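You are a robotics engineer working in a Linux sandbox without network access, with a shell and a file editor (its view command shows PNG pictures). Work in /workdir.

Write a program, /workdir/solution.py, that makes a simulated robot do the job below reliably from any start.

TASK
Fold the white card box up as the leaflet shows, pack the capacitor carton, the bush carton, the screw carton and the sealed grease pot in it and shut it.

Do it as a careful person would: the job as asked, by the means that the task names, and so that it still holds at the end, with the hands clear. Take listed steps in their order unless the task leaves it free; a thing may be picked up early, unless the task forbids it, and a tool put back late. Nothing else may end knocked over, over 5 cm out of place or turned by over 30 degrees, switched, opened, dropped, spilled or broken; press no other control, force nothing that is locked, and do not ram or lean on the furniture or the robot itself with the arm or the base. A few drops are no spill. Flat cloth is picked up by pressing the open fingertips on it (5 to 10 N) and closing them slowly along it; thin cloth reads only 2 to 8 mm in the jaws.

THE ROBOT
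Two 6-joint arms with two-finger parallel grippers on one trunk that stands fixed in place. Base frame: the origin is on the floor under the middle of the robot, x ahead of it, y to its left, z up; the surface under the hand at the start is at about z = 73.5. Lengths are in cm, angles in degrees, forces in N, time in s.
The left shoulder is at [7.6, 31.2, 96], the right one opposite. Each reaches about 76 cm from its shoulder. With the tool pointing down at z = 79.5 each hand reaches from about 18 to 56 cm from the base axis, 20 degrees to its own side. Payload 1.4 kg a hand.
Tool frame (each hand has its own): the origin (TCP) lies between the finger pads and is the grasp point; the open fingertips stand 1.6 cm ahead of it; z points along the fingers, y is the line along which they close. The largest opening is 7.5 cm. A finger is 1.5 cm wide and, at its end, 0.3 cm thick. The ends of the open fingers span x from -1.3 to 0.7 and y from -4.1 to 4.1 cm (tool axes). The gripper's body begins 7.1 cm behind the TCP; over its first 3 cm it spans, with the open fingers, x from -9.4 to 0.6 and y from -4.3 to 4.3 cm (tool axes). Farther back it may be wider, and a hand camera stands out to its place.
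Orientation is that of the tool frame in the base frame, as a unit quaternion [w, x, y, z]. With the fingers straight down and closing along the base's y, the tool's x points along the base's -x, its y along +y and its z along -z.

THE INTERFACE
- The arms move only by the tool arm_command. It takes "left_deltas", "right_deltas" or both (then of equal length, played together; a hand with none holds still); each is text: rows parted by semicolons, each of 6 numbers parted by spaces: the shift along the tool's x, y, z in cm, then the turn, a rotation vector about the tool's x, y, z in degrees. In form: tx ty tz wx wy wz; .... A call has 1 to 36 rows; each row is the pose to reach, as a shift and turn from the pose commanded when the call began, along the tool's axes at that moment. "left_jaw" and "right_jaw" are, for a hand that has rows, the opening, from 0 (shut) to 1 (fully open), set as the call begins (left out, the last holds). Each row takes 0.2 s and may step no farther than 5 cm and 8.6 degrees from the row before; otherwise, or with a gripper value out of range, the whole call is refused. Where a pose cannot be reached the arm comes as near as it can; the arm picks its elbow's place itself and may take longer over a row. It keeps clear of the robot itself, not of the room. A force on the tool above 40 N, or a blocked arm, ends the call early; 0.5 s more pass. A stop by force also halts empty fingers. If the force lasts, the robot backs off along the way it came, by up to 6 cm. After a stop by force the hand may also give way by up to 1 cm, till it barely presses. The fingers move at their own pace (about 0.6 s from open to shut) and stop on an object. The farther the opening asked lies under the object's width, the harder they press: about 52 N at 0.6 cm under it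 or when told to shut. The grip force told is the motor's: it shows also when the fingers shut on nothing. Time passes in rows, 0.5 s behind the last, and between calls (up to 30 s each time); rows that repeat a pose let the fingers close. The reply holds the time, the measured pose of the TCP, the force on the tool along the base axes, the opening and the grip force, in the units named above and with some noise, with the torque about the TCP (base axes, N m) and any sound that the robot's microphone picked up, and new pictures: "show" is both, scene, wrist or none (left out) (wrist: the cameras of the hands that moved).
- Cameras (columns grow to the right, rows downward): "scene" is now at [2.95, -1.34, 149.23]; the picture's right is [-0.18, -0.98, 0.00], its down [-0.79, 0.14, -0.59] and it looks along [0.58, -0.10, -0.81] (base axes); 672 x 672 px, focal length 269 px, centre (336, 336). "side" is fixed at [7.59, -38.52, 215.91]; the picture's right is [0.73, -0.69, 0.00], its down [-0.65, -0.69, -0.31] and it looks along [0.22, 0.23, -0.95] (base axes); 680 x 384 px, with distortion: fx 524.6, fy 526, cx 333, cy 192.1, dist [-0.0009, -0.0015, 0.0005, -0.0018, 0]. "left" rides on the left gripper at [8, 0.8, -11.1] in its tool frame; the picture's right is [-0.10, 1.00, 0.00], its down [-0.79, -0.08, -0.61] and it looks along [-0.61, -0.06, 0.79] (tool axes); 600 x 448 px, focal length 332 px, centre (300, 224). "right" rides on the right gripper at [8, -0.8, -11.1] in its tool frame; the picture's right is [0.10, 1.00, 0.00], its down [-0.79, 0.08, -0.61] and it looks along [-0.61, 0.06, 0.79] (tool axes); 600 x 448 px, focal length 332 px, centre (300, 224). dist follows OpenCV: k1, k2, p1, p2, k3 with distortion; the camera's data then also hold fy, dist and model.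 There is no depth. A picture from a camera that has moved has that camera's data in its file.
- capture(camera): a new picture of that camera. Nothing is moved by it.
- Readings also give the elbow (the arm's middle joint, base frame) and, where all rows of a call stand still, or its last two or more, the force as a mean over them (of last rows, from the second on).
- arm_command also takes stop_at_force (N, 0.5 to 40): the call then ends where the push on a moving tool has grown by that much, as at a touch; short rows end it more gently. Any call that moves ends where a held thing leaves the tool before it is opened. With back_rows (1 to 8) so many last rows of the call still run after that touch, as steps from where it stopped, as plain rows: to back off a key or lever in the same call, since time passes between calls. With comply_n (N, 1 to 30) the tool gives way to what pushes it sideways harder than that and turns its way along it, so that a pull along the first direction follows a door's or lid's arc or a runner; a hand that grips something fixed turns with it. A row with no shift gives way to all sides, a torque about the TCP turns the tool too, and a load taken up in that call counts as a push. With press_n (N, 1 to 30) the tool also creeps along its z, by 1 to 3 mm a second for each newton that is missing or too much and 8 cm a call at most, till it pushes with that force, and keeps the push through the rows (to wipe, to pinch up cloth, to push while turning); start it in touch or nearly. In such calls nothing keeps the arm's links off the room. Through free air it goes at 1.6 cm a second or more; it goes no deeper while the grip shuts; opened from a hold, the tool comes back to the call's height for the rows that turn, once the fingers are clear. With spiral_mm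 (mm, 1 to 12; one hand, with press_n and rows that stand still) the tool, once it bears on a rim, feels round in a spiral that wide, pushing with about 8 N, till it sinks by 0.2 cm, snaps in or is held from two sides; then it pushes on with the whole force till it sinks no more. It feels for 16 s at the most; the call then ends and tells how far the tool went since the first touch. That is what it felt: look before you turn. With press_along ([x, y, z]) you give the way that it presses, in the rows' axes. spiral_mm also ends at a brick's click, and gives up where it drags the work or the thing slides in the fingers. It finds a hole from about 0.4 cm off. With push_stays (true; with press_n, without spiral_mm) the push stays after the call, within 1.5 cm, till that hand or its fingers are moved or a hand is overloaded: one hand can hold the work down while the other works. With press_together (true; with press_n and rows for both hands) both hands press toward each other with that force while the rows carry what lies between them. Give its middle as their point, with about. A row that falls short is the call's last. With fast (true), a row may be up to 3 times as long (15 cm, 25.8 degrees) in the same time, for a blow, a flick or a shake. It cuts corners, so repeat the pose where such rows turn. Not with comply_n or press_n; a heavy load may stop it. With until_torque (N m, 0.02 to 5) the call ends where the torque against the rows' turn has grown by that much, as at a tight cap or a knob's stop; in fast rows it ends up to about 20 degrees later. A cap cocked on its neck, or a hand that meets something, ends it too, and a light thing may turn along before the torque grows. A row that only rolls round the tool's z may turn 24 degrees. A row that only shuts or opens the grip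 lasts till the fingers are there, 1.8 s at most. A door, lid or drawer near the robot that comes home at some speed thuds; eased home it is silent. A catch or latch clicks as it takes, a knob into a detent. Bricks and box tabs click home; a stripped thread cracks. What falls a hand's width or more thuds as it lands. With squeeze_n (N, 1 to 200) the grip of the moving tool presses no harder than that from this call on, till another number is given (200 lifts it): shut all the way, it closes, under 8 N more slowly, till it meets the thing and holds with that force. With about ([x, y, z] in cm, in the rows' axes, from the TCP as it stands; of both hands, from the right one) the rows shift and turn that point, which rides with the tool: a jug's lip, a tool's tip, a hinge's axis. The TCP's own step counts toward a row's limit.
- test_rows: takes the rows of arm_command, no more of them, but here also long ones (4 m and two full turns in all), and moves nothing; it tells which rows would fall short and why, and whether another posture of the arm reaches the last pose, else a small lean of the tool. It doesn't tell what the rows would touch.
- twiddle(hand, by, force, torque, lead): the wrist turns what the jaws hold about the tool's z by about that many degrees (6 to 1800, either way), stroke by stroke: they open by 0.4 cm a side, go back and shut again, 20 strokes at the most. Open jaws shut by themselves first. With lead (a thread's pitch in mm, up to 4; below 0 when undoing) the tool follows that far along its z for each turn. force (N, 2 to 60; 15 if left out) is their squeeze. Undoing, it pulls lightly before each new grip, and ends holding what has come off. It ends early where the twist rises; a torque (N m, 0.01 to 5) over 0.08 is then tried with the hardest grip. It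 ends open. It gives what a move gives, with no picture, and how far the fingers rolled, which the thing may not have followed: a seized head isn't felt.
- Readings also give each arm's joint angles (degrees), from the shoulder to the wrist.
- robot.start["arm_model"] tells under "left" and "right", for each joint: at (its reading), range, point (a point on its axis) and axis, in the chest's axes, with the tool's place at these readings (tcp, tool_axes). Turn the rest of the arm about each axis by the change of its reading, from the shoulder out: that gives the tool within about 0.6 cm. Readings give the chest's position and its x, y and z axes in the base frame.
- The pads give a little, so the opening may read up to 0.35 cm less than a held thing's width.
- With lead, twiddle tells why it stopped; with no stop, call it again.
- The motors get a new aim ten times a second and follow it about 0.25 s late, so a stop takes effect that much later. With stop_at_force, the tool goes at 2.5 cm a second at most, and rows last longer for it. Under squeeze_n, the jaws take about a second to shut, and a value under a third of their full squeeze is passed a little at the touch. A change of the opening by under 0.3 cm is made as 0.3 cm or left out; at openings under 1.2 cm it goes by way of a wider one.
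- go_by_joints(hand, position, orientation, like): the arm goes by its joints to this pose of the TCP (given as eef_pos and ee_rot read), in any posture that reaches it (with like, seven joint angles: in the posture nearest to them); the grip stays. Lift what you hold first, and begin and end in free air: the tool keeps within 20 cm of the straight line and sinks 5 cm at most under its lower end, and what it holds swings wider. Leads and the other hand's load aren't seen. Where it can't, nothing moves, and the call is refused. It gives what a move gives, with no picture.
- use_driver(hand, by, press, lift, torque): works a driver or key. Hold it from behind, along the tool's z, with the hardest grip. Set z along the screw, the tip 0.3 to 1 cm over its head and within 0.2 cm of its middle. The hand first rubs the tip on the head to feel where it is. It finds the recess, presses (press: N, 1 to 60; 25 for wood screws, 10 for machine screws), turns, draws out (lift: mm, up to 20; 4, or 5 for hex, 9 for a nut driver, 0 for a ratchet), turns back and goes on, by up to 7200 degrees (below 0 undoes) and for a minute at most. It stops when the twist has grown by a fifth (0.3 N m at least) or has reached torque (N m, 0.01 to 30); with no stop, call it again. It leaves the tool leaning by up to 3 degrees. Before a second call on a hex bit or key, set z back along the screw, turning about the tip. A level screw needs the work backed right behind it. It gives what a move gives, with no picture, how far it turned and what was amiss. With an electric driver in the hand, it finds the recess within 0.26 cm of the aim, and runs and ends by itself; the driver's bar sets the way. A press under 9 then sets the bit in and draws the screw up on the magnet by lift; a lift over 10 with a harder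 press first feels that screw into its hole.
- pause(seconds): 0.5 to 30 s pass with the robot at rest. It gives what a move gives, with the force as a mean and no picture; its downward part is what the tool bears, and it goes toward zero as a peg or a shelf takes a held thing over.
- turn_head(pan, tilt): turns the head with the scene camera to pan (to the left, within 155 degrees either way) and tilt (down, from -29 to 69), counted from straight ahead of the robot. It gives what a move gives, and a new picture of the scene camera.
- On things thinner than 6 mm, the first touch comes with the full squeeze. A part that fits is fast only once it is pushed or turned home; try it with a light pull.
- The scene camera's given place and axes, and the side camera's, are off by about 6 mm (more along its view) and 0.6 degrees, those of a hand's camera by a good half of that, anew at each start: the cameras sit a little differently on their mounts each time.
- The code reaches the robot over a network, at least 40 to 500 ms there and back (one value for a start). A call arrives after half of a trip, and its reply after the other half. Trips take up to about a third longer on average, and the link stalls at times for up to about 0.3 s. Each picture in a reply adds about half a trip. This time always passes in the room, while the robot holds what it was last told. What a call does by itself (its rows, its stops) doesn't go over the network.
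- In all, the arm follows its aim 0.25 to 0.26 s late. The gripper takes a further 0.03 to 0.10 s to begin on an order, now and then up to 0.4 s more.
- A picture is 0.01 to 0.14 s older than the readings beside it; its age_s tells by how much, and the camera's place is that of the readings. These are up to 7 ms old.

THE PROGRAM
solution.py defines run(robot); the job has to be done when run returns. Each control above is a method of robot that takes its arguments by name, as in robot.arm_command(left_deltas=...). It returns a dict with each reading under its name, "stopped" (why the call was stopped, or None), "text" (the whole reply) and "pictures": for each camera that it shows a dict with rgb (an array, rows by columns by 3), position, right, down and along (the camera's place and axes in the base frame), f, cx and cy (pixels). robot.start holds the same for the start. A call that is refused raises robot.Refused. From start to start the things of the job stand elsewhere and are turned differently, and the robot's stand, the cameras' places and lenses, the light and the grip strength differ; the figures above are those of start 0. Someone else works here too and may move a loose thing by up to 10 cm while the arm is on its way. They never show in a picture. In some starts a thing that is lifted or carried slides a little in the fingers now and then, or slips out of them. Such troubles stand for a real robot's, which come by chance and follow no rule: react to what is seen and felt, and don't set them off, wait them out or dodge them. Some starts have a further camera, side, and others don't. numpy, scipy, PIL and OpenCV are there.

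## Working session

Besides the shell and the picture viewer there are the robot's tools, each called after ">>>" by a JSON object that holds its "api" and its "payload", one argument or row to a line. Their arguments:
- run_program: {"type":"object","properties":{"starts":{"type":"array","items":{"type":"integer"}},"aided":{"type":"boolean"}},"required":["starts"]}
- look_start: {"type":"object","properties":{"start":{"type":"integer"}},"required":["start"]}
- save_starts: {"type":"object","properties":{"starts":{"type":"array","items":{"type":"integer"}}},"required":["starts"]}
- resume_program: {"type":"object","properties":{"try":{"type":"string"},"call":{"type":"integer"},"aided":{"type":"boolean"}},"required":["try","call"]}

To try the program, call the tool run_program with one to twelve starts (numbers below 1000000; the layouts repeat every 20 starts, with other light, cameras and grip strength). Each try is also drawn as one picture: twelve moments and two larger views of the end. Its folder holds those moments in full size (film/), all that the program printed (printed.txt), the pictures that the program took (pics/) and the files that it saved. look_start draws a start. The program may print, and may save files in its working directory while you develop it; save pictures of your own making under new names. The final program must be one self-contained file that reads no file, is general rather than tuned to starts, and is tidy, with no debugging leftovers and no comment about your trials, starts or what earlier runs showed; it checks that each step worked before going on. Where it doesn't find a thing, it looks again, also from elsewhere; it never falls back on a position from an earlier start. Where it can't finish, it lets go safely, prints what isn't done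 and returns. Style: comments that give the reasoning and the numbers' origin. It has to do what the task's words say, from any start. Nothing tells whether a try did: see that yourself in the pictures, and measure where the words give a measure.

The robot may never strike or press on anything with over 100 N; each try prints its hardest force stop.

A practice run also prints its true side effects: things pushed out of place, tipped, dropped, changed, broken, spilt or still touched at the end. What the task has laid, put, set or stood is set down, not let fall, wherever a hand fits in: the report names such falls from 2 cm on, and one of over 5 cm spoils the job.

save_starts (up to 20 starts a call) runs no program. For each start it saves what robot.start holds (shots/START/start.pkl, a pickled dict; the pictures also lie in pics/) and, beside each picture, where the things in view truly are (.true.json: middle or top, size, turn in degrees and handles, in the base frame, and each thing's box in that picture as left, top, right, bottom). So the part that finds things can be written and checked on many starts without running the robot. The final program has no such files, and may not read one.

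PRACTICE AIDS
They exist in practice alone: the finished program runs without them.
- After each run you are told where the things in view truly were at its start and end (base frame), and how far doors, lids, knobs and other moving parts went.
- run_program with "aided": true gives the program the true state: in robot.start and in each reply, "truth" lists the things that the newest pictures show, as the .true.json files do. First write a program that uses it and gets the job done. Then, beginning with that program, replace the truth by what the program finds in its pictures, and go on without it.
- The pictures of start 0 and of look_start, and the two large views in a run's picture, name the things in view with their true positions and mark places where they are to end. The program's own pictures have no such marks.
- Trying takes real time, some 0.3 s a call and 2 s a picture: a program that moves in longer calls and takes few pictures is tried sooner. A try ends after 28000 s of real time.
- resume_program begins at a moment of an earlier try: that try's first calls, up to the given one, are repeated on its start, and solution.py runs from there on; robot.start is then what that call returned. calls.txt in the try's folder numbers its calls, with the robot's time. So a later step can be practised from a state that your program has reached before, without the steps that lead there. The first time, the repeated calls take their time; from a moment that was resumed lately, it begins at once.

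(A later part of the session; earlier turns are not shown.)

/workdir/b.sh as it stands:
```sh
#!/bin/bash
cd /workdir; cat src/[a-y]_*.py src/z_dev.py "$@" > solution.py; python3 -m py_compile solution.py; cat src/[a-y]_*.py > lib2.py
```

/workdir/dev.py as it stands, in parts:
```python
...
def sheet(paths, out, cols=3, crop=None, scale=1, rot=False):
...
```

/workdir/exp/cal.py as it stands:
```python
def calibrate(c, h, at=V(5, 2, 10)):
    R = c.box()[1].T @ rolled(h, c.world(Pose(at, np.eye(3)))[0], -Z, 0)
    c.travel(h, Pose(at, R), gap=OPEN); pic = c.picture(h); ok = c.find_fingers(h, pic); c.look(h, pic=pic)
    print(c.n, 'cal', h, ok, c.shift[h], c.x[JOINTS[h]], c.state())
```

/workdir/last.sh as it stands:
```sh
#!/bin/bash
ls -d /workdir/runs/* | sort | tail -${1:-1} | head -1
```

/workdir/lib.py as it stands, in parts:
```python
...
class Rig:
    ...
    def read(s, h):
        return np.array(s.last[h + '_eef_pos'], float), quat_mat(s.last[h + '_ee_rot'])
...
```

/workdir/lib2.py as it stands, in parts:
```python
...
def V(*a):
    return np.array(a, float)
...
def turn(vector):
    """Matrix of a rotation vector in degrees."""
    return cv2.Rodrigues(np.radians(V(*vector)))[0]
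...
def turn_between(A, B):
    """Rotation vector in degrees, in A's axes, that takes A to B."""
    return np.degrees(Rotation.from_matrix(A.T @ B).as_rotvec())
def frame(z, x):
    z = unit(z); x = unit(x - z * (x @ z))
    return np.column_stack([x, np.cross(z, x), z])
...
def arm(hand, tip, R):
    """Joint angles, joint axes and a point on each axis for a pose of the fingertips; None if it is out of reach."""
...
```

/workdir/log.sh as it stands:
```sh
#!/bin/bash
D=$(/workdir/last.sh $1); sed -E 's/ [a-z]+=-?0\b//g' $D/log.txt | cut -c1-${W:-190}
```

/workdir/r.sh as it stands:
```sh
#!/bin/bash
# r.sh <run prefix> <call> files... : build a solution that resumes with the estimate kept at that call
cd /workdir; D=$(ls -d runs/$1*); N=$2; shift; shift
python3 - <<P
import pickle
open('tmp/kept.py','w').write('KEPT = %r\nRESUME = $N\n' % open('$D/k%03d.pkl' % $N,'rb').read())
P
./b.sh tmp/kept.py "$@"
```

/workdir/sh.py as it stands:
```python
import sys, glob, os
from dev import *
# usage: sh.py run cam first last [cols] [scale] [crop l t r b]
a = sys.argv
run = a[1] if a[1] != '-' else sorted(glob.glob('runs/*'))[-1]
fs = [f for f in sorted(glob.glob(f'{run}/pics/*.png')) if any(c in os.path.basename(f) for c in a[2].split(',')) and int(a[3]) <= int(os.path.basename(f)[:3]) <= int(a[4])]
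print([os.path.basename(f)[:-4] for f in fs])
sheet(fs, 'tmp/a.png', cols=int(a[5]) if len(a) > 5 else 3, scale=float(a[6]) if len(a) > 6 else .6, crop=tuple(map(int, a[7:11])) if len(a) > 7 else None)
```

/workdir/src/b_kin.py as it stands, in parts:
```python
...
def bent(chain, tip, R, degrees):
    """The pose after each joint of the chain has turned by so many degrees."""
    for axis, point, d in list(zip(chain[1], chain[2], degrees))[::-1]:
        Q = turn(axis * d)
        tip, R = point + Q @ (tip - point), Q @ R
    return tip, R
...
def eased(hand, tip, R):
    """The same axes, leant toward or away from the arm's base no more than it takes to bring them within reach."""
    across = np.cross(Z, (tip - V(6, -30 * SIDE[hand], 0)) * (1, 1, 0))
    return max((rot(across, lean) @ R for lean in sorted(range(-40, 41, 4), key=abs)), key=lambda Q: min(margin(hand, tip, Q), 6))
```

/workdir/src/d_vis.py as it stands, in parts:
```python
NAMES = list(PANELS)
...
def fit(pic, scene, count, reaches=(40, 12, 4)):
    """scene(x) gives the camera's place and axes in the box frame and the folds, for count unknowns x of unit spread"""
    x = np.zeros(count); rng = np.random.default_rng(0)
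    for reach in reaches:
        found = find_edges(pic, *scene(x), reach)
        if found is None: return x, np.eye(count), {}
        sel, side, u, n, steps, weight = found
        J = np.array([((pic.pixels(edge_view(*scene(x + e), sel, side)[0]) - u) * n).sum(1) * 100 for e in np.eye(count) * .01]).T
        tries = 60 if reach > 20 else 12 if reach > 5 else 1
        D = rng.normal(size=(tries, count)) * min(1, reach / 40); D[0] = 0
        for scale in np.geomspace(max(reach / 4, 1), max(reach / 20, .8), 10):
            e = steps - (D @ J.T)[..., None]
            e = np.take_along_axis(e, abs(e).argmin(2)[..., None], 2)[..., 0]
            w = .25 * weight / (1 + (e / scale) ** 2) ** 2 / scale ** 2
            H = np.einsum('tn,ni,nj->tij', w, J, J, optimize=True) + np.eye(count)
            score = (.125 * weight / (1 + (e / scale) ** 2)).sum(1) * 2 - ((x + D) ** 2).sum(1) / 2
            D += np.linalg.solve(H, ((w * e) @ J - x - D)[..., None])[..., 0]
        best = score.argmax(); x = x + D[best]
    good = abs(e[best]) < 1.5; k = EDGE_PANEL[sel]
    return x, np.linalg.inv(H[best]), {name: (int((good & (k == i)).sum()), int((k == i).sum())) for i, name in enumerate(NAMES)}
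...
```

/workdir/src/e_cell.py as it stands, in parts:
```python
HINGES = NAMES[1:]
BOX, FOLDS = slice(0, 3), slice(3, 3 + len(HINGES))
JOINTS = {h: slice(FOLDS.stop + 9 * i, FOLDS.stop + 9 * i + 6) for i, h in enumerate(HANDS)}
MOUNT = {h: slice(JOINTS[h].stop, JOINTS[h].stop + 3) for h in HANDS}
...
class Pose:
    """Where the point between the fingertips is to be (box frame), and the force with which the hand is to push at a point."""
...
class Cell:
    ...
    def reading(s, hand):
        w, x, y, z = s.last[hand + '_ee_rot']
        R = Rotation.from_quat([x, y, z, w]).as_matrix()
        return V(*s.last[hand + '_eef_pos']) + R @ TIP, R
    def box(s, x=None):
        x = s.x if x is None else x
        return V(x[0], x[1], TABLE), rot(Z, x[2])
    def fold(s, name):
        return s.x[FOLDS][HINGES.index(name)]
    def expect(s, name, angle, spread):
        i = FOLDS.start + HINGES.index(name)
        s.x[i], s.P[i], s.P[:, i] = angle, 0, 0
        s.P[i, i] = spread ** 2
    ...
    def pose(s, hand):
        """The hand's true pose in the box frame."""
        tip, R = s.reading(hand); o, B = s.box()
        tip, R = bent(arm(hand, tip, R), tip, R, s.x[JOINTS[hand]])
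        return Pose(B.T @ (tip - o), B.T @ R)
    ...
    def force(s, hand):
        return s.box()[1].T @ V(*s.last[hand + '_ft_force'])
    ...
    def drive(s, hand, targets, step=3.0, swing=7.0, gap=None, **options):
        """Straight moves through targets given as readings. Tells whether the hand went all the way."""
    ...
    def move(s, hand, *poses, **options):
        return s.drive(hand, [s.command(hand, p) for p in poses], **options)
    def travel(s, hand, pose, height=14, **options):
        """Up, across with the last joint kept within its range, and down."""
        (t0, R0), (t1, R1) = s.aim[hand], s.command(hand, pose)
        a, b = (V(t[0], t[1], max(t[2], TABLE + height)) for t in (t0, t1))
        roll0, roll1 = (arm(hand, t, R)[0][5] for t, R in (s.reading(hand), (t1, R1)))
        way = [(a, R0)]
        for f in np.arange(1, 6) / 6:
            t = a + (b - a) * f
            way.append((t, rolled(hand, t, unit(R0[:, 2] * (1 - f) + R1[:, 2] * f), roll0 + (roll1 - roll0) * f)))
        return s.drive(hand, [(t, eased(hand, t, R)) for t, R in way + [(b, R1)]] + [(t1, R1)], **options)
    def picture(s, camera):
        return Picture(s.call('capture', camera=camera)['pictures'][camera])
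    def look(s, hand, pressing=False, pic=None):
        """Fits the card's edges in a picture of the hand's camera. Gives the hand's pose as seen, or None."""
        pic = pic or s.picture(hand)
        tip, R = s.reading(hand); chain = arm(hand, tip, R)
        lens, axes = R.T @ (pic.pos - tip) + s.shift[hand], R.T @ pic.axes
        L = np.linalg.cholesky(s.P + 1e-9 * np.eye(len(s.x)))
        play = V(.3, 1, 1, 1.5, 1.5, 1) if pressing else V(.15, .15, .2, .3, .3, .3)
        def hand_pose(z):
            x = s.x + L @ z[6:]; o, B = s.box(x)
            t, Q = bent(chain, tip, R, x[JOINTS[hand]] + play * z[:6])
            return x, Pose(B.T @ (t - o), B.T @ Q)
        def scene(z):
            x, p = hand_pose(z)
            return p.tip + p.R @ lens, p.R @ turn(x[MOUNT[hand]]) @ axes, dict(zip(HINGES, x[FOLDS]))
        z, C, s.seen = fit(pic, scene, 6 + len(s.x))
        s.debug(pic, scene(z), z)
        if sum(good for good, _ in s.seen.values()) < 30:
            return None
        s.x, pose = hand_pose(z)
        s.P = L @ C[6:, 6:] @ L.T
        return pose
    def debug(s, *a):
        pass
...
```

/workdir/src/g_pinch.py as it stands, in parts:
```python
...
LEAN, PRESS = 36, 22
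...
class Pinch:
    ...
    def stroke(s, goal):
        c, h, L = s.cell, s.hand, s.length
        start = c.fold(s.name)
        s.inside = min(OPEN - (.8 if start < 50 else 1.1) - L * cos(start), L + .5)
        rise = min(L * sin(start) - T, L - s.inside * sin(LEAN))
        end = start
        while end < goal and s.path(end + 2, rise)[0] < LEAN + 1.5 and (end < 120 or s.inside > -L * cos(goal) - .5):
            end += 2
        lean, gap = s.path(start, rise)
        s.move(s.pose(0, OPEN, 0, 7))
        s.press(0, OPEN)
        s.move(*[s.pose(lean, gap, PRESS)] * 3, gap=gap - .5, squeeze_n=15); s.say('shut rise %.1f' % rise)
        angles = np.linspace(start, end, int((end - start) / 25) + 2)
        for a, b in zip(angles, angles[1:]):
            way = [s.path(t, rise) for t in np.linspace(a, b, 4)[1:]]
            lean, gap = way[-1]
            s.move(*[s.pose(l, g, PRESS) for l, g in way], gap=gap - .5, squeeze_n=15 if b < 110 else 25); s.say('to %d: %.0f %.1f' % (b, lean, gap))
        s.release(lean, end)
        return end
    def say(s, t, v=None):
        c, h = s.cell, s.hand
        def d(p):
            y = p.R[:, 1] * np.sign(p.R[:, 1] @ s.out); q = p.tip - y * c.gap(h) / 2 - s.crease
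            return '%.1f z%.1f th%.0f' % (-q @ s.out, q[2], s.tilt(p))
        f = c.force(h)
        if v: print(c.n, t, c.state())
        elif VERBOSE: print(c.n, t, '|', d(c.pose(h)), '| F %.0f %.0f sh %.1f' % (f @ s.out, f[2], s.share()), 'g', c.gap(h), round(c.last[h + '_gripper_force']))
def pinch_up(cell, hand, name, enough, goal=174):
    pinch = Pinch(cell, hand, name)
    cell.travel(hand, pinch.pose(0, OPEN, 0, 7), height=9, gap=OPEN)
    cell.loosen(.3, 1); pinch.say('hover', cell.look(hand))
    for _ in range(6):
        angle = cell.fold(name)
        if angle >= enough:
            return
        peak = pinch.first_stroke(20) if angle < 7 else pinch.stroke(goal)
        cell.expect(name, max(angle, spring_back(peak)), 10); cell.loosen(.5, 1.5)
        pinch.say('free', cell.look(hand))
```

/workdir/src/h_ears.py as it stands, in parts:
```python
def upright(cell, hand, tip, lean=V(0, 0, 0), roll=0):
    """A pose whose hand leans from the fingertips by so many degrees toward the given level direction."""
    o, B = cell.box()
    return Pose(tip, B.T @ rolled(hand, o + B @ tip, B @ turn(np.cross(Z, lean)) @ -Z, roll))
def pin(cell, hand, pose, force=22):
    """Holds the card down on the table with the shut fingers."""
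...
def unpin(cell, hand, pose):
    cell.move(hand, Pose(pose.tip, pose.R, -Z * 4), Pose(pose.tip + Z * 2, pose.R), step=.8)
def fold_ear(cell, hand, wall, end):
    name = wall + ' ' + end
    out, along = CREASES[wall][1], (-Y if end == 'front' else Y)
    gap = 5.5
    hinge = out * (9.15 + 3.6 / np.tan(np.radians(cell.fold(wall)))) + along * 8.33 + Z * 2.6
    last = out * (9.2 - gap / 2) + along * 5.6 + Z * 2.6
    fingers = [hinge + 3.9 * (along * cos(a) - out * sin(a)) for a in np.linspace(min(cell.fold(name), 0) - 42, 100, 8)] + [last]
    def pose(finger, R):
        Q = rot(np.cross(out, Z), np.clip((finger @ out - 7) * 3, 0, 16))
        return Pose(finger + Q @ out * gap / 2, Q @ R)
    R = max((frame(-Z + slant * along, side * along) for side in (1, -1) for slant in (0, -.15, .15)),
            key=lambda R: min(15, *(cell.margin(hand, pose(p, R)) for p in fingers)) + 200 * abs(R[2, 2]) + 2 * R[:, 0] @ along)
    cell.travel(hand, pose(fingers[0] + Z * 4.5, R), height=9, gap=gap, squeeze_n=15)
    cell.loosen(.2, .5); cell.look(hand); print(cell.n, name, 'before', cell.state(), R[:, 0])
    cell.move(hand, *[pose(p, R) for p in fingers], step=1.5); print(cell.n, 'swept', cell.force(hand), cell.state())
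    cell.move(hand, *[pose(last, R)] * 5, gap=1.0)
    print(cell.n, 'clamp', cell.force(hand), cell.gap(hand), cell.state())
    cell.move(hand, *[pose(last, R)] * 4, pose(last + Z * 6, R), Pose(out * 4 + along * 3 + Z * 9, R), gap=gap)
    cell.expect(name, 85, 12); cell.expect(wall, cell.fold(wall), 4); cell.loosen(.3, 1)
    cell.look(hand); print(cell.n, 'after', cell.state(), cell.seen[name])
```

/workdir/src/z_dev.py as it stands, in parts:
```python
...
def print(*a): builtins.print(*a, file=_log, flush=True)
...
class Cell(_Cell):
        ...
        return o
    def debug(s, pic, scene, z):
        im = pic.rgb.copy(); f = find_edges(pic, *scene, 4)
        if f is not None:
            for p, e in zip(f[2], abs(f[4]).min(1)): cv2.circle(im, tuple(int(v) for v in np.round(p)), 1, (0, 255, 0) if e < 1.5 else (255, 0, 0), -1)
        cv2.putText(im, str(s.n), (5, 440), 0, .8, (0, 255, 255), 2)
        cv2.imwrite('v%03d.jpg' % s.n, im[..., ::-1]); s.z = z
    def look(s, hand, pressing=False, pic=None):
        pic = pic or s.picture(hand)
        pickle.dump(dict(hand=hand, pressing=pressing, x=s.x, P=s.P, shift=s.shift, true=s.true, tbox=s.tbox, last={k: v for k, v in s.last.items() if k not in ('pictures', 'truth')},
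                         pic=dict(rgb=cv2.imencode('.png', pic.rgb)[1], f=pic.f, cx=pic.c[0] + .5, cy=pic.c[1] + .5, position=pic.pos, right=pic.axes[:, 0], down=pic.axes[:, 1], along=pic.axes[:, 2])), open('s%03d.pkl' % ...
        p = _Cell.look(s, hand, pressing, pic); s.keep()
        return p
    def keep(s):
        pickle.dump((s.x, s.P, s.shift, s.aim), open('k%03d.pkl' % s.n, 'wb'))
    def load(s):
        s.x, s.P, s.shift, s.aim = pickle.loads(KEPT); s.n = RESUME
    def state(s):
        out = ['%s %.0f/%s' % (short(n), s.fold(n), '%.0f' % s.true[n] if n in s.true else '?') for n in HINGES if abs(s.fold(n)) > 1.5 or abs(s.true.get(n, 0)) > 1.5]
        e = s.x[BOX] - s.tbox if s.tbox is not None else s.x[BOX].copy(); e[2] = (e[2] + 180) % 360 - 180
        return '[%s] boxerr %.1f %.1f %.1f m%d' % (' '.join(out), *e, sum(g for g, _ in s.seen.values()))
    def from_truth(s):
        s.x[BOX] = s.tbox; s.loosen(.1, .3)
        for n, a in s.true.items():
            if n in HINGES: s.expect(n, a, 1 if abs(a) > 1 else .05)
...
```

>>> {"api": "resume_program", "payload": {
  "try": "030_start5",
  "call": 18,
  "aided": true
}}

```text
start 5: the program ran to its end; ended at 29 s after 0 calls; force stops 0; side effects: kitbox is still touched; picture: runs/031_start5/film.png
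truly, at the start (base frame, cm): white card box middle [41.6, -18.5, 73.6], turned -171.0 degrees; capacitor carton middle [58.9, 30.7, 75.8], turned -7.0 degrees; white card box inside top [41.6, -18.7, 73.8], turned -171.0 degrees; bush carton middle [65.2, 24.0, 75.7], turned -7.0 degrees; screw carton middle [57.6, 19.8, 75.6], turned -7.0 degrees; sealed grease pot middle [64.0, 14.0, 75.7], turned -7.0 degrees; white card box right front ear middle [28.1, -9.2, 73.6], turned to -0.0 degrees (shut 90.0, open 0.0); white card box front wall middle [39.8, -7.3, 73.6], turned to -0.0 degrees (shut 90.0, open 0.0); white card box wall top middle [39.3, -4.4, 73.6], turned to -0.0 degrees (shut 90.0, open 0.0); white card box inner wall middle [38.9, -1.5, 73.6], turned to -0.0 degrees (shut 90.0, open 0.0); white card box right side middle [29.9, -20.4, 73.6], turned to 0.0 degrees (shut 90.0, open 0.0); white card box left front ear middle [51.4, -5.6, 73.6], turned to -0.0 degrees (shut 90.0, open 0.0); white card box left side middle [53.2, -16.7, 73.6], turned to 0.0 degrees (shut 90.0, open 0.0); white card box right back ear middle [31.7, -31.5, 73.6], turned to 0.0 degrees (shut 90.0, open 0.0); white card box back wall middle [43.3, -29.7, 73.6], turned to -0.0 degrees (shut 90.0, open 0.0); white card box left back ear middle [55.0, -27.8, 73.6], turned to 0.0 degrees (shut 90.0, open 0.0)
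truly, at the end (base frame, cm): white card box middle [40.6, -18.9, 73.6], turned -170.0 degrees; capacitor carton middle [58.9, 30.7, 75.8], turned -7.0 degrees; white card box inside top [40.6, -19.0, 73.8], turned -170.0 degrees; bush carton middle [65.2, 24.0, 75.7], turned -7.0 degrees; screw carton middle [57.6, 19.8, 75.6], turned -7.0 degrees; sealed grease pot middle [64.0, 14.0, 75.7], turned -7.0 degrees; white card box left side middle [51.8, -16.9, 75.1], turned to 31.7 degrees (shut 90.0, open 0.0); white card box left back ear middle [53.8, -28.0, 75.0], turned to 0.0 degrees (shut 90.0, open 0.0); white card box left front ear middle [49.9, -5.8, 75.0], turned to 0.1 degrees (shut 90.0, open 0.0); white card box back wall middle [42.6, -30.0, 73.7], turned to 0.0 degrees (shut 90.0, open 0.0); white card box front wall middle [38.6, -7.7, 73.7], turned to 0.1 degrees (shut 90.0, open 0.0); white card box wall top middle [38.1, -4.8, 73.7], turned to -0.0 degrees (shut 90.0, open 0.0); white card box inner wall middle [37.6, -1.9, 73.7], turned to -0.0 degrees (shut 90.0, open 0.0); white card box right side middle [29.0, -20.9, 73.7], turned to 0.1 degrees (shut 90.0, open 0.0); white card box left lid wing middle [55.1, -39.1, 73.7], turned to 0.0 degrees (shut 90.0, open 0.0); white card box lid middle [44.4, -40.7, 73.7], turned to -0.0 degrees (shut 90.0, open 0.0)
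truly, parts that move: white card box right front ear turns from 90 (shut) to 0 (open) degrees: -0 at the start, -0 to -0 on the way, -0 at the end; white card box front wall turns from 90 (shut) to 0 (open) degrees: -0 at the start, -0 to 0.1 on the way, 0.1 at the end; white card box wall top turns from 90 (shut) to 0 (open) degrees: -0 at the start, -0 to -0 on the way, -0 at the end; white card box inner wall turns from 90 (shut) to 0 (open) degrees: -0 at the start, -0 to -0 on the way, -0 at the end; white card box right side turns from 90 (shut) to 0 (open) degrees: 0 at the start, 0 to 0.1 on the way, 0.1 at the end; white card box left front ear turns from 90 (shut) to 0 (open) degrees: -0 at the start, -0 to 0.1 on the way, 0.1 at the end; white card box left side turns from 90 (shut) to 0 (open) degrees: 0 at the start, 0 to 44.5 on the way, 31.7 at the end; white card box right back ear turns from 90 (shut) to 0 (open) degrees: 0 at the start, 0 to 0 on the way, 0 at the end
stopped in row 3 (right hand): the held thing left the tool; the commanded pose is now the measured one
clock: 29.3
left_eef_pos: [30.72, 54.93, 94.81]
left_ee_rot: [0.0, -0.002, 1.0, 0.005]
left_ft_force: [-0.7, -0.5, -1.1]
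left_wrist_torque: [0.0, 0.02, 0.0]
left_opening: 7.49
left_gripper_force: 0.1
left_joint angles: [-40.4, 24.6, 0.0, 81.8, 73.3, 90.5, -40.2]
left_elbow: [15.9, 38.42, 120.02]
right_eef_pos: [50.35, -17.24, 76.63]
right_ee_rot: [-0.293, 0.747, -0.577, 0.154]
right_ft_force: [-0.5, 0.0, 5.7]
right_wrist_torque: [-0.01, 0.03, 0.0]
right_opening: 5.36
right_gripper_force: 0.2
right_joint angles: [20.6, 36.7, 0.0, 124.6, -19.9, 87.5, -83.2]
right_elbow: [22.62, -23.8, 117.21]
right joints allow a turn about the tool's z of: [210.0, -30.0]
chest position: [0.03, -0.02, 96.01]
chest axes: [[1.0, 0.0, 0.0], [0.0, 1.0, 0.0], [0.0, 0.0, 1.0]]
head pan, tilt: [6.3, 65.5]
stopped in row 3 (right hand): the held thing left the tool; the commanded pose is now the measured one
```

```bash
cd /workdir
python3 - <<'E'
s=open('src/e_cell.py').read()
a=s.index("    def look(s, hand"); b=s.index("    def debug(")
s=s[:a]+'''    def settle(s, hand):
        """In free air the arm rests within 2 mm of its aim, so more than that is what a stop has left over."""
        (t0, R0), (t1, R1) = s.aim[hand], s.reading(hand)
        if np.linalg.norm(t1 - t0) > .3 or np.linalg.norm(turn_between(R0, R1)) > .9:
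            s.aim[hand] = t1, R1
    def match(s, hand, pic, pressing=False):
        """Fits the card's edges in a picture of the hand's camera, starting from the present estimate."""
        tip, R = s.reading(hand); chain = arm(hand, tip, R)
        lens, axes = R.T @ (pic.pos - tip) + s.shift[hand], R.T @ pic.axes
        L = np.linalg.cholesky(s.P + 1e-9 * np.eye(len(s.x)))
        play = V(.3, 1, 1, 1.5, 1.5, 1) if pressing else V(.15, .15, .2, .3, .3, .3)
        def scene(z):
            x = s.x + L @ z[6:]; o, B = s.box(x)
            t, Q = bent(chain, tip, R, x[JOINTS[hand]] + play * z[:6])
            return B.T @ (t + Q @ lens - o), B.T @ Q @ turn(x[MOUNT[hand]]) @ axes, dict(zip(HINGES, x[FOLDS]))
        z, C, seen = fit(pic, scene, 6 + len(s.x))
        good, shown = np.sum(list(seen.values()), 0)
        return dict(x=s.x + L @ z[6:], P=L @ C[6:, 6:] @ L.T, seen=seen, good=good, score=good - .3 * (shown - good), view=scene(z))
    def look(s, hand, fold=None, guesses=(), pic=None):
        """Updates the estimate from a picture. Where a fold isn't as expected, the guesses for it are tried too."""
        s.settle(hand)
        pic = pic or s.picture(hand)
        best = s.match(hand, pic)
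        sure = lambda m: m['good'] >= 30 and (fold is None or m['seen'][fold][0] >= max(6, .5 * m['seen'][fold][1]))
        if not sure(best):
            kept = s.x.copy(), s.P.copy()
            for guess in guesses:
                s.expect(fold, guess, 10)
                best = max(best, s.match(hand, pic), key=lambda m: m['score'])
            s.x, s.P = kept
        s.seen = best['seen']; s.debug(pic, best['view'])
        if best['good'] >= 30:
            s.x, s.P = best['x'], best['P']
        return sure(best)
'''+s[b:]
s=s.replace("        return s.drive(hand, [(t, eased(hand, t, R)) for t, R in way + [(b, R1)]] + [(t1, R1)], **options)",
"        done = s.drive(hand, [(t, eased(hand, t, R)) for t, R in way + [(b, R1)]] + [(t1, R1)], **options)\n        s.settle(hand)\n        return done")
open('src/e_cell.py','w').write(s)
s=open('src/d_vis.py').read()
s=s.replace("if found is None: return x, np.eye(count), {}","if found is None: return x, np.eye(count), {name: (0, 0) for name in NAMES}")
open('src/d_vis.py','w').write(s)
s=open('src/z_dev.py').read()
s=s.replace("def debug(s, pic, scene, z):","def debug(s, pic, scene):").replace("; s.z = z","")
s=s.replace("def look(s, hand, pressing=False, pic=None):","def look(s, hand, fold=None, guesses=(), pic=None):").replace("pressing=pressing,","fold=fold, guesses=guesses,").replace("_Cell.look(s, hand, pressing, pic)","_Cell.look(s, hand, fold, guesses, pic)")
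open('src/z_dev.py','w').write(s)
s=open('src/g_pinch.py').read()
s=s.replace("""            s.move(*[s.pose(l, g, PRESS) for l, g in way], gap=gap - .5, squeeze_n=15 if b < 110 else 25); s.say('to %d: %.0f %.1f' % (b, lean, gap))
""","""            done = s.move(*[s.pose(l, g, PRESS) for l, g in way], gap=gap - .5, squeeze_n=15 if b < 110 else 25); s.say('to %d: %.0f %.1f' % (b, lean, gap))
            if not done:
                end = b
                break
""")
s=s.replace("pinch.say('free', cell.look(hand))","ok = cell.look(hand, name, range(0, 101, 20)); print(cell.n, 'free', ok, cell.seen[name], cell.state())").replace("pinch.say('hover', cell.look(hand))","cell.look(hand)")
open('src/g_pinch.py','w').write(s)
s=open('src/h_ears.py').read()
s=s.replace("cell.look(hand); print(cell.n, 'after', cell.state(), cell.seen[name])","ok = cell.look(hand, name, range(0, 101, 20)); print(cell.n, 'after', ok, cell.state(), cell.seen[name])")
open('src/h_ears.py','w').write(s)
E
cat > exp/p3.py <<'E'
def run(robot):
    c = Cell(robot); c.from_truth()
    calibrate(c, 'right')
    pinch_up(c, 'right', 'far', 70, 138)
    pinch_up(c, 'right', 'near', 70, 138)
    for wall, x in (('near', -7), ('far', 7)):
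        c.travel('right', upright(c, 'right', V(0, 12, 12))); c.keep()
        p = Pose(V(x, -17.5, T), frame(-Z + .27 * Y, -Y))
        pin(c, 'left', p)
        for end in ('back', 'front'):
            fold_ear(c, 'right', wall, end)
        unpin(c, 'left', p)
    c.travel('right', upright(c, 'right', V(0, 12, 12))); c.keep()
E
./b.sh exp/cal.py exp/p3.py
```

```text
(no output)
```

>>> {"api": "run_program", "payload": {
  "starts": [5],
  "aided": true
}}

```text
start 5: the program ran to its end; ended at 197 s after 98 calls; force stops 1, the hardest at 40 N; side effects: none; picture: runs/032_start5/film.png
truly, at the start (base frame, cm): white card box middle [41.6, -18.5, 73.6], turned -171.0 degrees; capacitor carton middle [58.9, 30.7, 75.8], turned -7.0 degrees; white card box inside top [41.6, -18.7, 73.8], turned -171.0 degrees; bush carton middle [65.2, 24.0, 75.7], turned -7.0 degrees; screw carton middle [57.6, 19.8, 75.6], turned -7.0 degrees; sealed grease pot middle [64.0, 14.0, 75.7], turned -7.0 degrees; white card box right front ear middle [28.1, -9.2, 73.6], turned to -0.0 degrees (shut 90.0, open 0.0); white card box front wall middle [39.8, -7.3, 73.6], turned to -0.0 degrees (shut 90.0, open 0.0); white card box wall top middle [39.3, -4.4, 73.6], turned to -0.0 degrees (shut 90.0, open 0.0); white card box inner wall middle [38.9, -1.5, 73.6], turned to -0.0 degrees (shut 90.0, open 0.0); white card box right side middle [29.9, -20.4, 73.6], turned to 0.0 degrees (shut 90.0, open 0.0); white card box left front ear middle [51.4, -5.6, 73.6], turned to -0.0 degrees (shut 90.0, open 0.0); white card box left side middle [53.2, -16.7, 73.6], turned to 0.0 degrees (shut 90.0, open 0.0); white card box right back ear middle [31.7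, -31.5, 73.6], turned to 0.0 degrees (shut 90.0, open 0.0); white card box back wall middle [43.3, -29.7, 73.6], turned to -0.0 degrees (shut 90.0, open 0.0); white card box left back ear middle [55.0, -27.8, 73.6], turned to 0.0 degrees (shut 90.0, open 0.0)
truly, at the end (base frame, cm): white card box middle [37.0, -20.8, 73.7], turned -180.0 degrees; capacitor carton middle [58.9, 30.7, 75.8], turned -7.0 degrees; white card box inside top [37.0, -21.0, 73.8], turned -180.0 degrees; bush carton middle [65.2, 24.0, 75.7], turned -7.0 degrees; screw carton middle [57.6, 19.8, 75.6], turned -7.0 degrees; sealed grease pot middle [64.0, 14.0, 75.7], turned -7.0 degrees; white card box inner wall middle [36.9, -3.6, 73.7], turned to 0.6 degrees (shut 90.0, open 0.0); white card box wall top middle [36.9, -6.5, 73.7], turned to 0.2 degrees (shut 90.0, open 0.0); white card box right front ear middle [25.1, -9.7, 74.0], turned to 0.0 degrees (shut 90.0, open 0.0); white card box front wall middle [36.9, -9.5, 73.7], turned to -1.0 degrees (shut 90.0, open 0.0); white card box left back ear middle [47.0, -32.0, 76.2], turned to 1.3 degrees (shut 90.0, open 0.0); white card box back wall middle [37.1, -32.2, 73.7], turned to 0.1 degrees (shut 90.0, open 0.0); white card box left side middle [47.0, -20.8, 76.2], turned to 71.9 degrees (shut 90.0, open 0.0); white card box left front ear middle [46.8, -9.5, 76.3], turned to 1.4 degrees (shut 90.0, open 0.0); white card box lid middle [37.2, -43.0, 73.6], turned to 0.1 degrees (shut 90.0, open 0.0); white card box right side middle [25.2, -21.0, 74.0], turned to 5.7 degrees (shut 90.0, open 0.0)
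truly, parts that move: white card box right front ear turns from 90 (shut) to 0 (open) degrees: -0 at the start, -0 to -0 on the way, 0 at the end; white card box front wall turns from 90 (shut) to 0 (open) degrees: -0 at the start, -1.1 to -0 on the way, -1 at the end; white card box wall top turns from 90 (shut) to 0 (open) degrees: -0 at the start, -0.3 to 0.2 on the way, 0.2 at the end; white card box inner wall turns from 90 (shut) to 0 (open) degrees: -0 at the start, -0 to 0.7 on the way, 0.6 at the end; white card box right side turns from 90 (shut) to 0 (open) degrees: 0 at the start, 0 to 5.7 on the way, 5.7 at the end; white card box left front ear turns from 90 (shut) to 0 (open) degrees: -0 at the start, -7.3 to 1.9 on the way, 1.4 at the end; white card box left side turns from 90 (shut) to 0 (open) degrees: 0 at the start, 0 to 138.9 on the way, 71.9 at the end; white card box right back ear turns from 90 (shut) to 0 (open) degrees: 0 at the start, 0 to 0.2 on the way, 0.1 at the end
```

```bash
cd /workdir && W=170 ./log.sh
```

```text
2 cal right True [ 0.12  0.36 -0.25] [-0.58 -0.78  0.52 -0.43 -0.41  1.46] [] boxerr 0.1 0.0 0.0 m187
12 free True (40, 40) [far 18/17] boxerr 0.2 -0.1 0.1 m131
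20 free True (41, 41) [far 30/30] boxerr 0.2 -0.1 0.4 m131
29 free True (42, 42) [far 44/44] boxerr 0.2 -0.1 -0.5 m134
39 free True (38, 41) [far 65/65] boxerr 0.1 0.1 -0.0 m103
48 free True (34, 40) [far 72/72] boxerr 0.1 0.0 0.6 m105
   ! 62 stopped in row 3 (right hand): the force on the tool passed its limit at 40 N (the reading []
65 free False (0, 9) [near 80/6 far 72/72] boxerr -0.0 0.1 0.8 m52
68 pin left [ 2.01 -1.2  22.2 ] sink 0.00 [ -6.63 -18.03  -0.  ]
70 near back before [near 84/6 far 72/72] boxerr -0.3 -0.1 0.7 m36 [0. 1. 0.]
71 swept [-2.86 -0.07 -1.8 ] [near 84/6 far 72/72] boxerr -0.3 -0.1 0.7 m36
72 clamp [-0.73 -1.18 -0.1 ] 1.01 [near 84/6 far 72/72] boxerr -0.3 -0.1 0.7 m36
74 after False [near 84/6 nb 61/0 far 72/72] boxerr 0.0 -0.0 0.6 m76 (1, 8)
76 near front before [near 84/6 nb 61/0 far 72/72] boxerr -0.1 0.0 0.4 m41 [0. 1. 0.]
77 swept [-2.11 -1.54 -0.7 ] [near 84/6 nb 61/0 far 72/72] boxerr -0.1 0.0 0.4 m41
78 clamp [1.12 1.12 0.4 ] 0.94 [near 84/6 nb 61/0 far 72/72] boxerr -0.1 0.0 0.4 m41
80 after False [near 84/6 nf 20/0 nb 61/0 far 72/72] boxerr -0.0 0.1 0.4 m74 (0, 17)
84 pin left [ 1.68 -2.45 24.1 ] sink 0.00 [  7.33 -18.04   0.17]
86 far back before [near 84/6 nf 20/0 nb 60/0 far 72/72] boxerr 0.1 0.1 0.3 m68 [0. 1. 0.]
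87 swept [-2.72  1.82  1.1 ] [near 84/6 nf 20/0 nb 60/0 far 72/109] boxerr 0.6 0.4 1.3 m68
88 clamp [-4.48 -0.61 -0.6 ] 1.04 [near 84/6 nf 20/0 nb 60/0 far 72/97] boxerr 0.6 0.4 1.3 m68
90 after False [near 84/6 nf 20/0 nb 60/0 far 77/72 fb 99/1] boxerr 1.0 0.3 1.6 m73 (1, 27)
92 far front before [near 84/6 nf 20/0 nb 60/0 far 77/72 fb 99/1] boxerr 1.0 0.3 1.6 m25 [ 0.   -0.99  0.15]
93 swept [ 2.49 -0.27  1.9 ] [near 84/6 nf 20/0 nb 60/0 far 77/101 ff 0/2 fb 99/1] boxerr 2.9 1.3 7.6 m25
94 clamp [ 5.71 -0.36  2.2 ] 1.01 [near 84/6 nf 20/0 nb 60/0 far 77/83 fb 99/1] boxerr 3.0 1.3 7.6 m25
96 after False [near 84/6 nf 20/0 nb 60/0 far 77/72 ff 85/1 fb 99/1] boxerr 3.0 1.3 7.6 m9 (5, 7)
```

```bash
cd /workdir && cat > exp/p4.py <<'E'
def run(robot):
    cell = c = Cell(robot); c.load(); hand = 'right'; wall, end = 'far', 'back'
    name = wall + ' ' + end
    out, along = CREASES[wall][1], (-Y if end == 'front' else Y)
    gap = 5.5
    hinge = out * (9.15 + 3.6 / np.tan(np.radians(cell.fold(wall)))) + along * 8.33 + Z * 2.6
    last = out * (9.2 - gap / 2) + along * 5.6 + Z * 2.6
    fingers = [hinge + 3.9 * (along * cos(a) - out * sin(a)) for a in np.linspace(min(cell.fold(name), 0) - 42, 100, 8)] + [last]
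    def pose(finger, R):
        Q = rot(np.cross(out, Z), np.clip((finger @ out - 7) * 3, 0, 16))
        return Pose(finger + Q @ out * gap / 2, Q @ R)
    R = frame(-Z, Y)
    for p in fingers:
        c.move(hand, pose(p, R)); c.picture(hand); q = c.pose(hand)
        print(c.n, p, q.tip - q.R[:, 1] * np.sign(q.R[:, 1] @ out) * gap / 2, c.force(hand), c.true['far'], c.true['far back'])
E
./r.sh 032 86 exp/p4.py
```

```text
(no output)
```

>>> {"api": "resume_program", "payload": {
  "try": "032_start5",
  "call": 86,
  "aided": true
}}

```text
start 5: the program ran to its end; ended at 168 s after 18 calls; force stops 1, the hardest at 40 N; side effects: kitbox inner is still touched; kitbox left side is still touched; picture: runs/033_start5/film.png
truly, at the start (base frame, cm): white card box middle [41.6, -18.5, 73.6], turned -171.0 degrees; capacitor carton middle [58.9, 30.7, 75.8], turned -7.0 degrees; white card box inside top [41.6, -18.7, 73.8], turned -171.0 degrees; bush carton middle [65.2, 24.0, 75.7], turned -7.0 degrees; screw carton middle [57.6, 19.8, 75.6], turned -7.0 degrees; sealed grease pot middle [64.0, 14.0, 75.7], turned -7.0 degrees; white card box right front ear middle [28.1, -9.2, 73.6], turned to -0.0 degrees (shut 90.0, open 0.0); white card box front wall middle [39.8, -7.3, 73.6], turned to -0.0 degrees (shut 90.0, open 0.0); white card box wall top middle [39.3, -4.4, 73.6], turned to -0.0 degrees (shut 90.0, open 0.0); white card box inner wall middle [38.9, -1.5, 73.6], turned to -0.0 degrees (shut 90.0, open 0.0); white card box right side middle [29.9, -20.4, 73.6], turned to 0.0 degrees (shut 90.0, open 0.0); white card box left front ear middle [51.4, -5.6, 73.6], turned to -0.0 degrees (shut 90.0, open 0.0);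 white card box left side middle [53.2, -16.7, 73.6], turned to 0.0 degrees (shut 90.0, open 0.0); white card box right back ear middle [31.7, -31.5, 73.6], turned to 0.0 degrees (shut 90.0, open 0.0); white card box back wall middle [43.3, -29.7, 73.6], turned to -0.0 degrees (shut 90.0, open 0.0); white card box left back ear middle [55.0, -27.8, 73.6], turned to 0.0 degrees (shut 90.0, open 0.0)
truly, at the end (base frame, cm): white card box middle [39.9, -19.3, 73.7], turned -170.0 degrees; capacitor carton middle [58.9, 30.7, 75.8], turned -7.0 degrees; white card box inside top [40.0, -19.5, 73.8], turned -170.0 degrees; bush carton middle [65.2, 24.0, 75.7], turned -7.0 degrees; screw carton middle [57.6, 19.8, 75.6], turned -7.0 degrees; sealed grease pot middle [64.0, 14.0, 75.7], turned -7.0 degrees; white card box left back ear middle [49.7, -29.1, 76.1], turned to 1.3 degrees (shut 90.0, open 0.0); white card box left side middle [47.9, -18.0, 76.1], turned to 113.6 degrees (shut 90.0, open 0.0); white card box inner wall middle [37.0, -2.3, 73.6], turned to 0.2 degrees (shut 90.0, open 0.0); white card box right front ear middle [26.4, -10.2, 73.9], turned to 0.0 degrees (shut 90.0, open 0.0); white card box wall top middle [37.5, -5.2, 73.7], turned to -0.2 degrees (shut 90.0, open 0.0); white card box front wall middle [38.0, -8.2, 73.7], turned to -0.0 degrees (shut 90.0, open 0.0); white card box back wall middle [41.8, -30.5, 73.7], turned to 0.0 degrees (shut 90.0, open 0.0); white card box left front ear middle [46.0, -6.9, 76.1], turned to 0.1 degrees (shut 90.0, open 0.0); white card box left lid wing middle [54.3, -39.7, 73.7], turned to 0.0 degrees (shut 90.0, open 0.0); white card box right side middle [28.3, -21.3, 73.9], turned to 5.7 degrees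 (shut 90.0, open 0.0)
truly, parts that move: white card box right front ear turns from 90 (shut) to 0 (open) degrees: -0 at the start, -0 to -0 on the way, 0 at the end; white card box front wall turns from 90 (shut) to 0 (open) degrees: -0 at the start, -0 to 0.1 on the way, -0 at the end; white card box wall top turns from 90 (shut) to 0 (open) degrees: -0 at the start, -0.2 to -0 on the way, -0.2 at the end; white card box inner wall turns from 90 (shut) to 0 (open) degrees: -0 at the start, -0 to 0.2 on the way, 0.2 at the end; white card box right side turns from 90 (shut) to 0 (open) degrees: 0 at the start, 0 to 5.7 on the way, 5.7 at the end; white card box left front ear turns from 90 (shut) to 0 (open) degrees: -0 at the start, -7.3 to 0.1 on the way, 0.1 at the end; white card box left side turns from 90 (shut) to 0 (open) degrees: 0 at the start, 0 to 138.9 on the way, 113.6 at the end; white card box right back ear turns from 90 (shut) to 0 (open) degrees: 0 at the start, 0 to 0.2 on the way, 0.1 at the end
```

```bash
cd /workdir && W=170 ./log.sh; python3 sh.py - right 0 99 3 0.6
```

```text
88 [-12.95  11.23   2.6 ] [-12.94  11.2    2.74] [0.17 0.38 1.9 ] 71.8 0.1
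90 [-11.78  11.95   2.6 ] [-12.41  11.71   2.71] [-7.32  0.01 -0.7 ] 75.5 0.1
92 [-10.43  12.23   2.6 ] [-11.15  12.13   2.77] [ 6.09 -1.72  1.5 ] 85.1 0.7
94 [-9.08 12.02  2.6 ] [-9.81 12.03  2.69] [ 5.56 -0.71  2.2 ] 97.6 1.1
96 [-7.88 11.35  2.6 ] [-8.85 11.58  2.75] [-5.61  1.02  1.2 ] 106.1 1.4
98 [-6.98 10.31  2.6 ] [-8.44 11.06  2.85] [1.17 2.53 2.  ] 108.0 5.0
100 [-6.5   9.03  2.6 ] [-8.43  9.92  2.75] [-8.55  2.17 -0.2 ] 110.0 4.8
102 [-6.5   7.65  2.6 ] [-8.31  8.57  2.74] [-7.47  1.97  0.6 ] 111.5 1.3
104 [-6.45  5.6   2.6 ] [-8.12  6.45  2.74] [-3.07  2.69 -0.1 ] 113.6 1.3
[]Traceback (most recent call last):
  File "/workdir/sh.py", line 8, in <module>
    sheet(fs, 'tmp/a.png', cols=int(a[5]) if len(a) > 5 else 3, scale=float(a[6]) if len(a) > 6 else .6, crop=tuple(map(int, a[7:11])) if len(a) > 7 else None)
    ~~~~~^^^^^^^^^^^^^^^^^^^^^^^^^^^^^^^^^^^^^^^^^^^^^^^^^^^^^^^^^^^^^^^^^^^^^^^^^^^^^^^^^^^^^^^^^^^^^^^^^^^^^^^^^^^^^^^^^^^^^^^^^^^^^^^^^^^^^^^^^^^^^^^^^^^^^^
  File "/workdir/dev.py", line 17, in sheet
    w = max(i.width for i in ims); h = max(i.height for i in ims)
ValueError: max() iterable argument is empty
```

View /workdir/tmp/a.png

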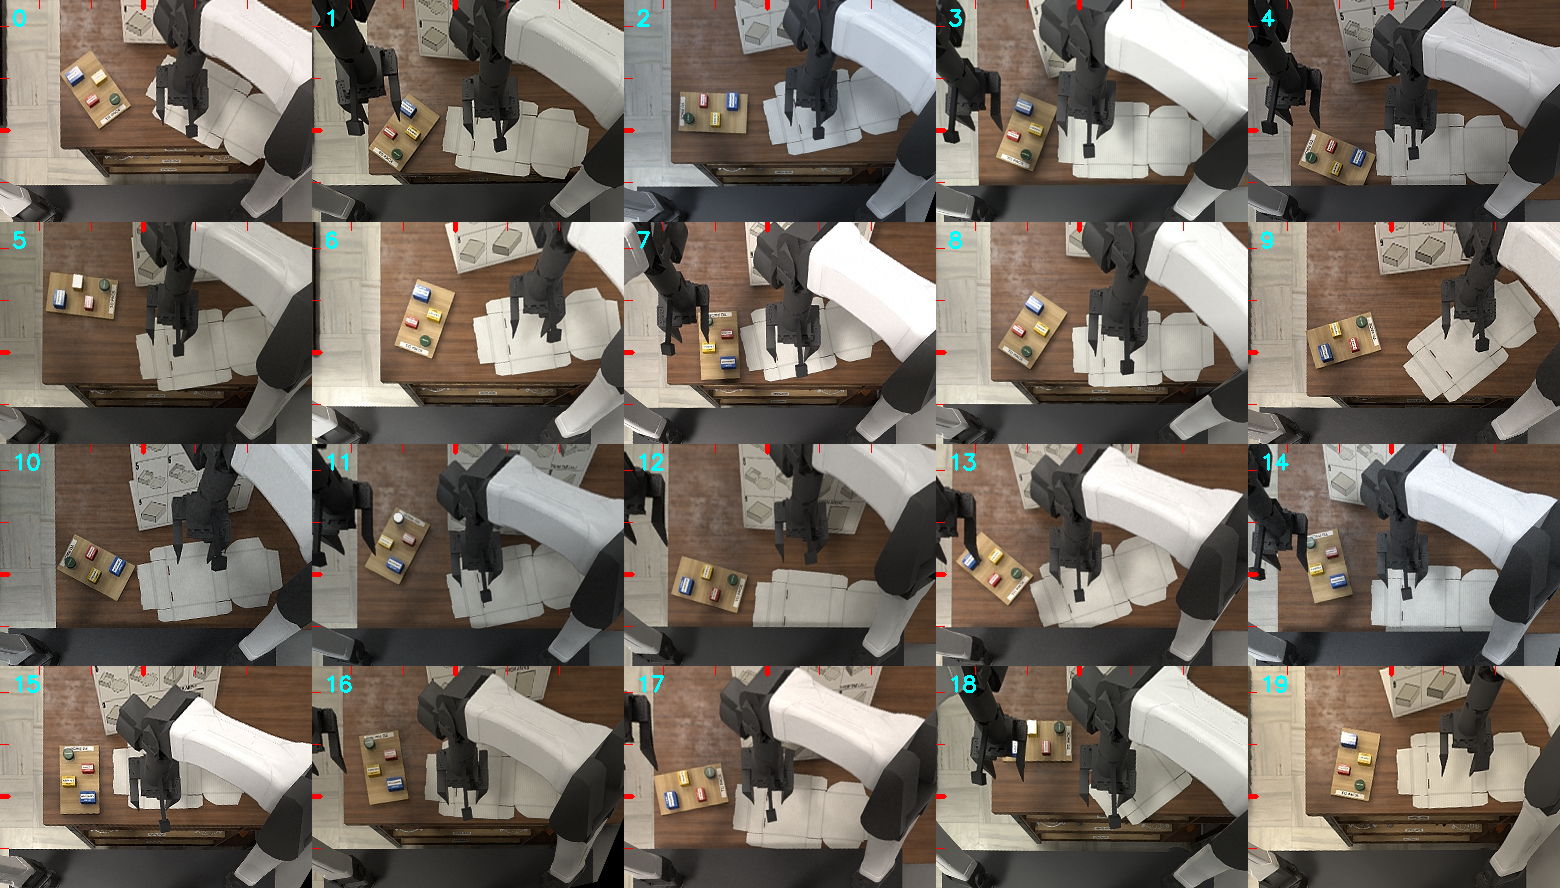

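```bash
cd /workdir && ls runs/033_start5/pics runs/033_start5/film | head -40 | tr '\n' ' '; python3 - <<'E'
from dev import *
ims=[]
for i in (1,3,7,18):
    c=load(glob.glob(f'shots/{i}/pics/*_scene.png')[0]); import pickle
    st=pickle.load(open(f'shots/{i}/start.pkl','rb'))
    p=np.array(st['left_eef_pos'])+[0,0,5]-c['position']; u=int(p@c['right']/(p@c['along'])*c['f']+c['cx']); v=int(p@c['down']/(p@c['along'])*c['f']+c['cy'])
    u=max(u,70); im=c['rgb'][v-70:v+70,u-70:u+70]; im=(255*(im/255.)**.6).astype('uint8')
    ims.append(cv2.resize(im,None,fx=2.5,fy=2.5,interpolation=cv2.INTER_CUBIC))
fs=sorted(glob.glob('runs/033_start5/film/*'))
print(Image.open(fs[-1]).size)
sheet(ims,'tmp/a.png',cols=4)
E
```

```text
runs/033_start5/film: 00_0s.png 01_13s.png 02_26s.png 03_46s.png 04_60s.png 05_74s.png 06_86s.png 07_100s.png 08_115s.png 09_137s.png 10_159s.png 11_168s.png  runs/033_start5/pics: 109_right.json 109_right.png 111_right.json 111_right.png 113_right.json 113_right.png 115_right.json 115_right.png 117_right.json 117_right.png 119_right.json 119_right.png 121_right.json 121_right.png 123_right.json 123_right.png 125_right.json 125_right.png 128_right.json 128_right.png (640, 400)
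```

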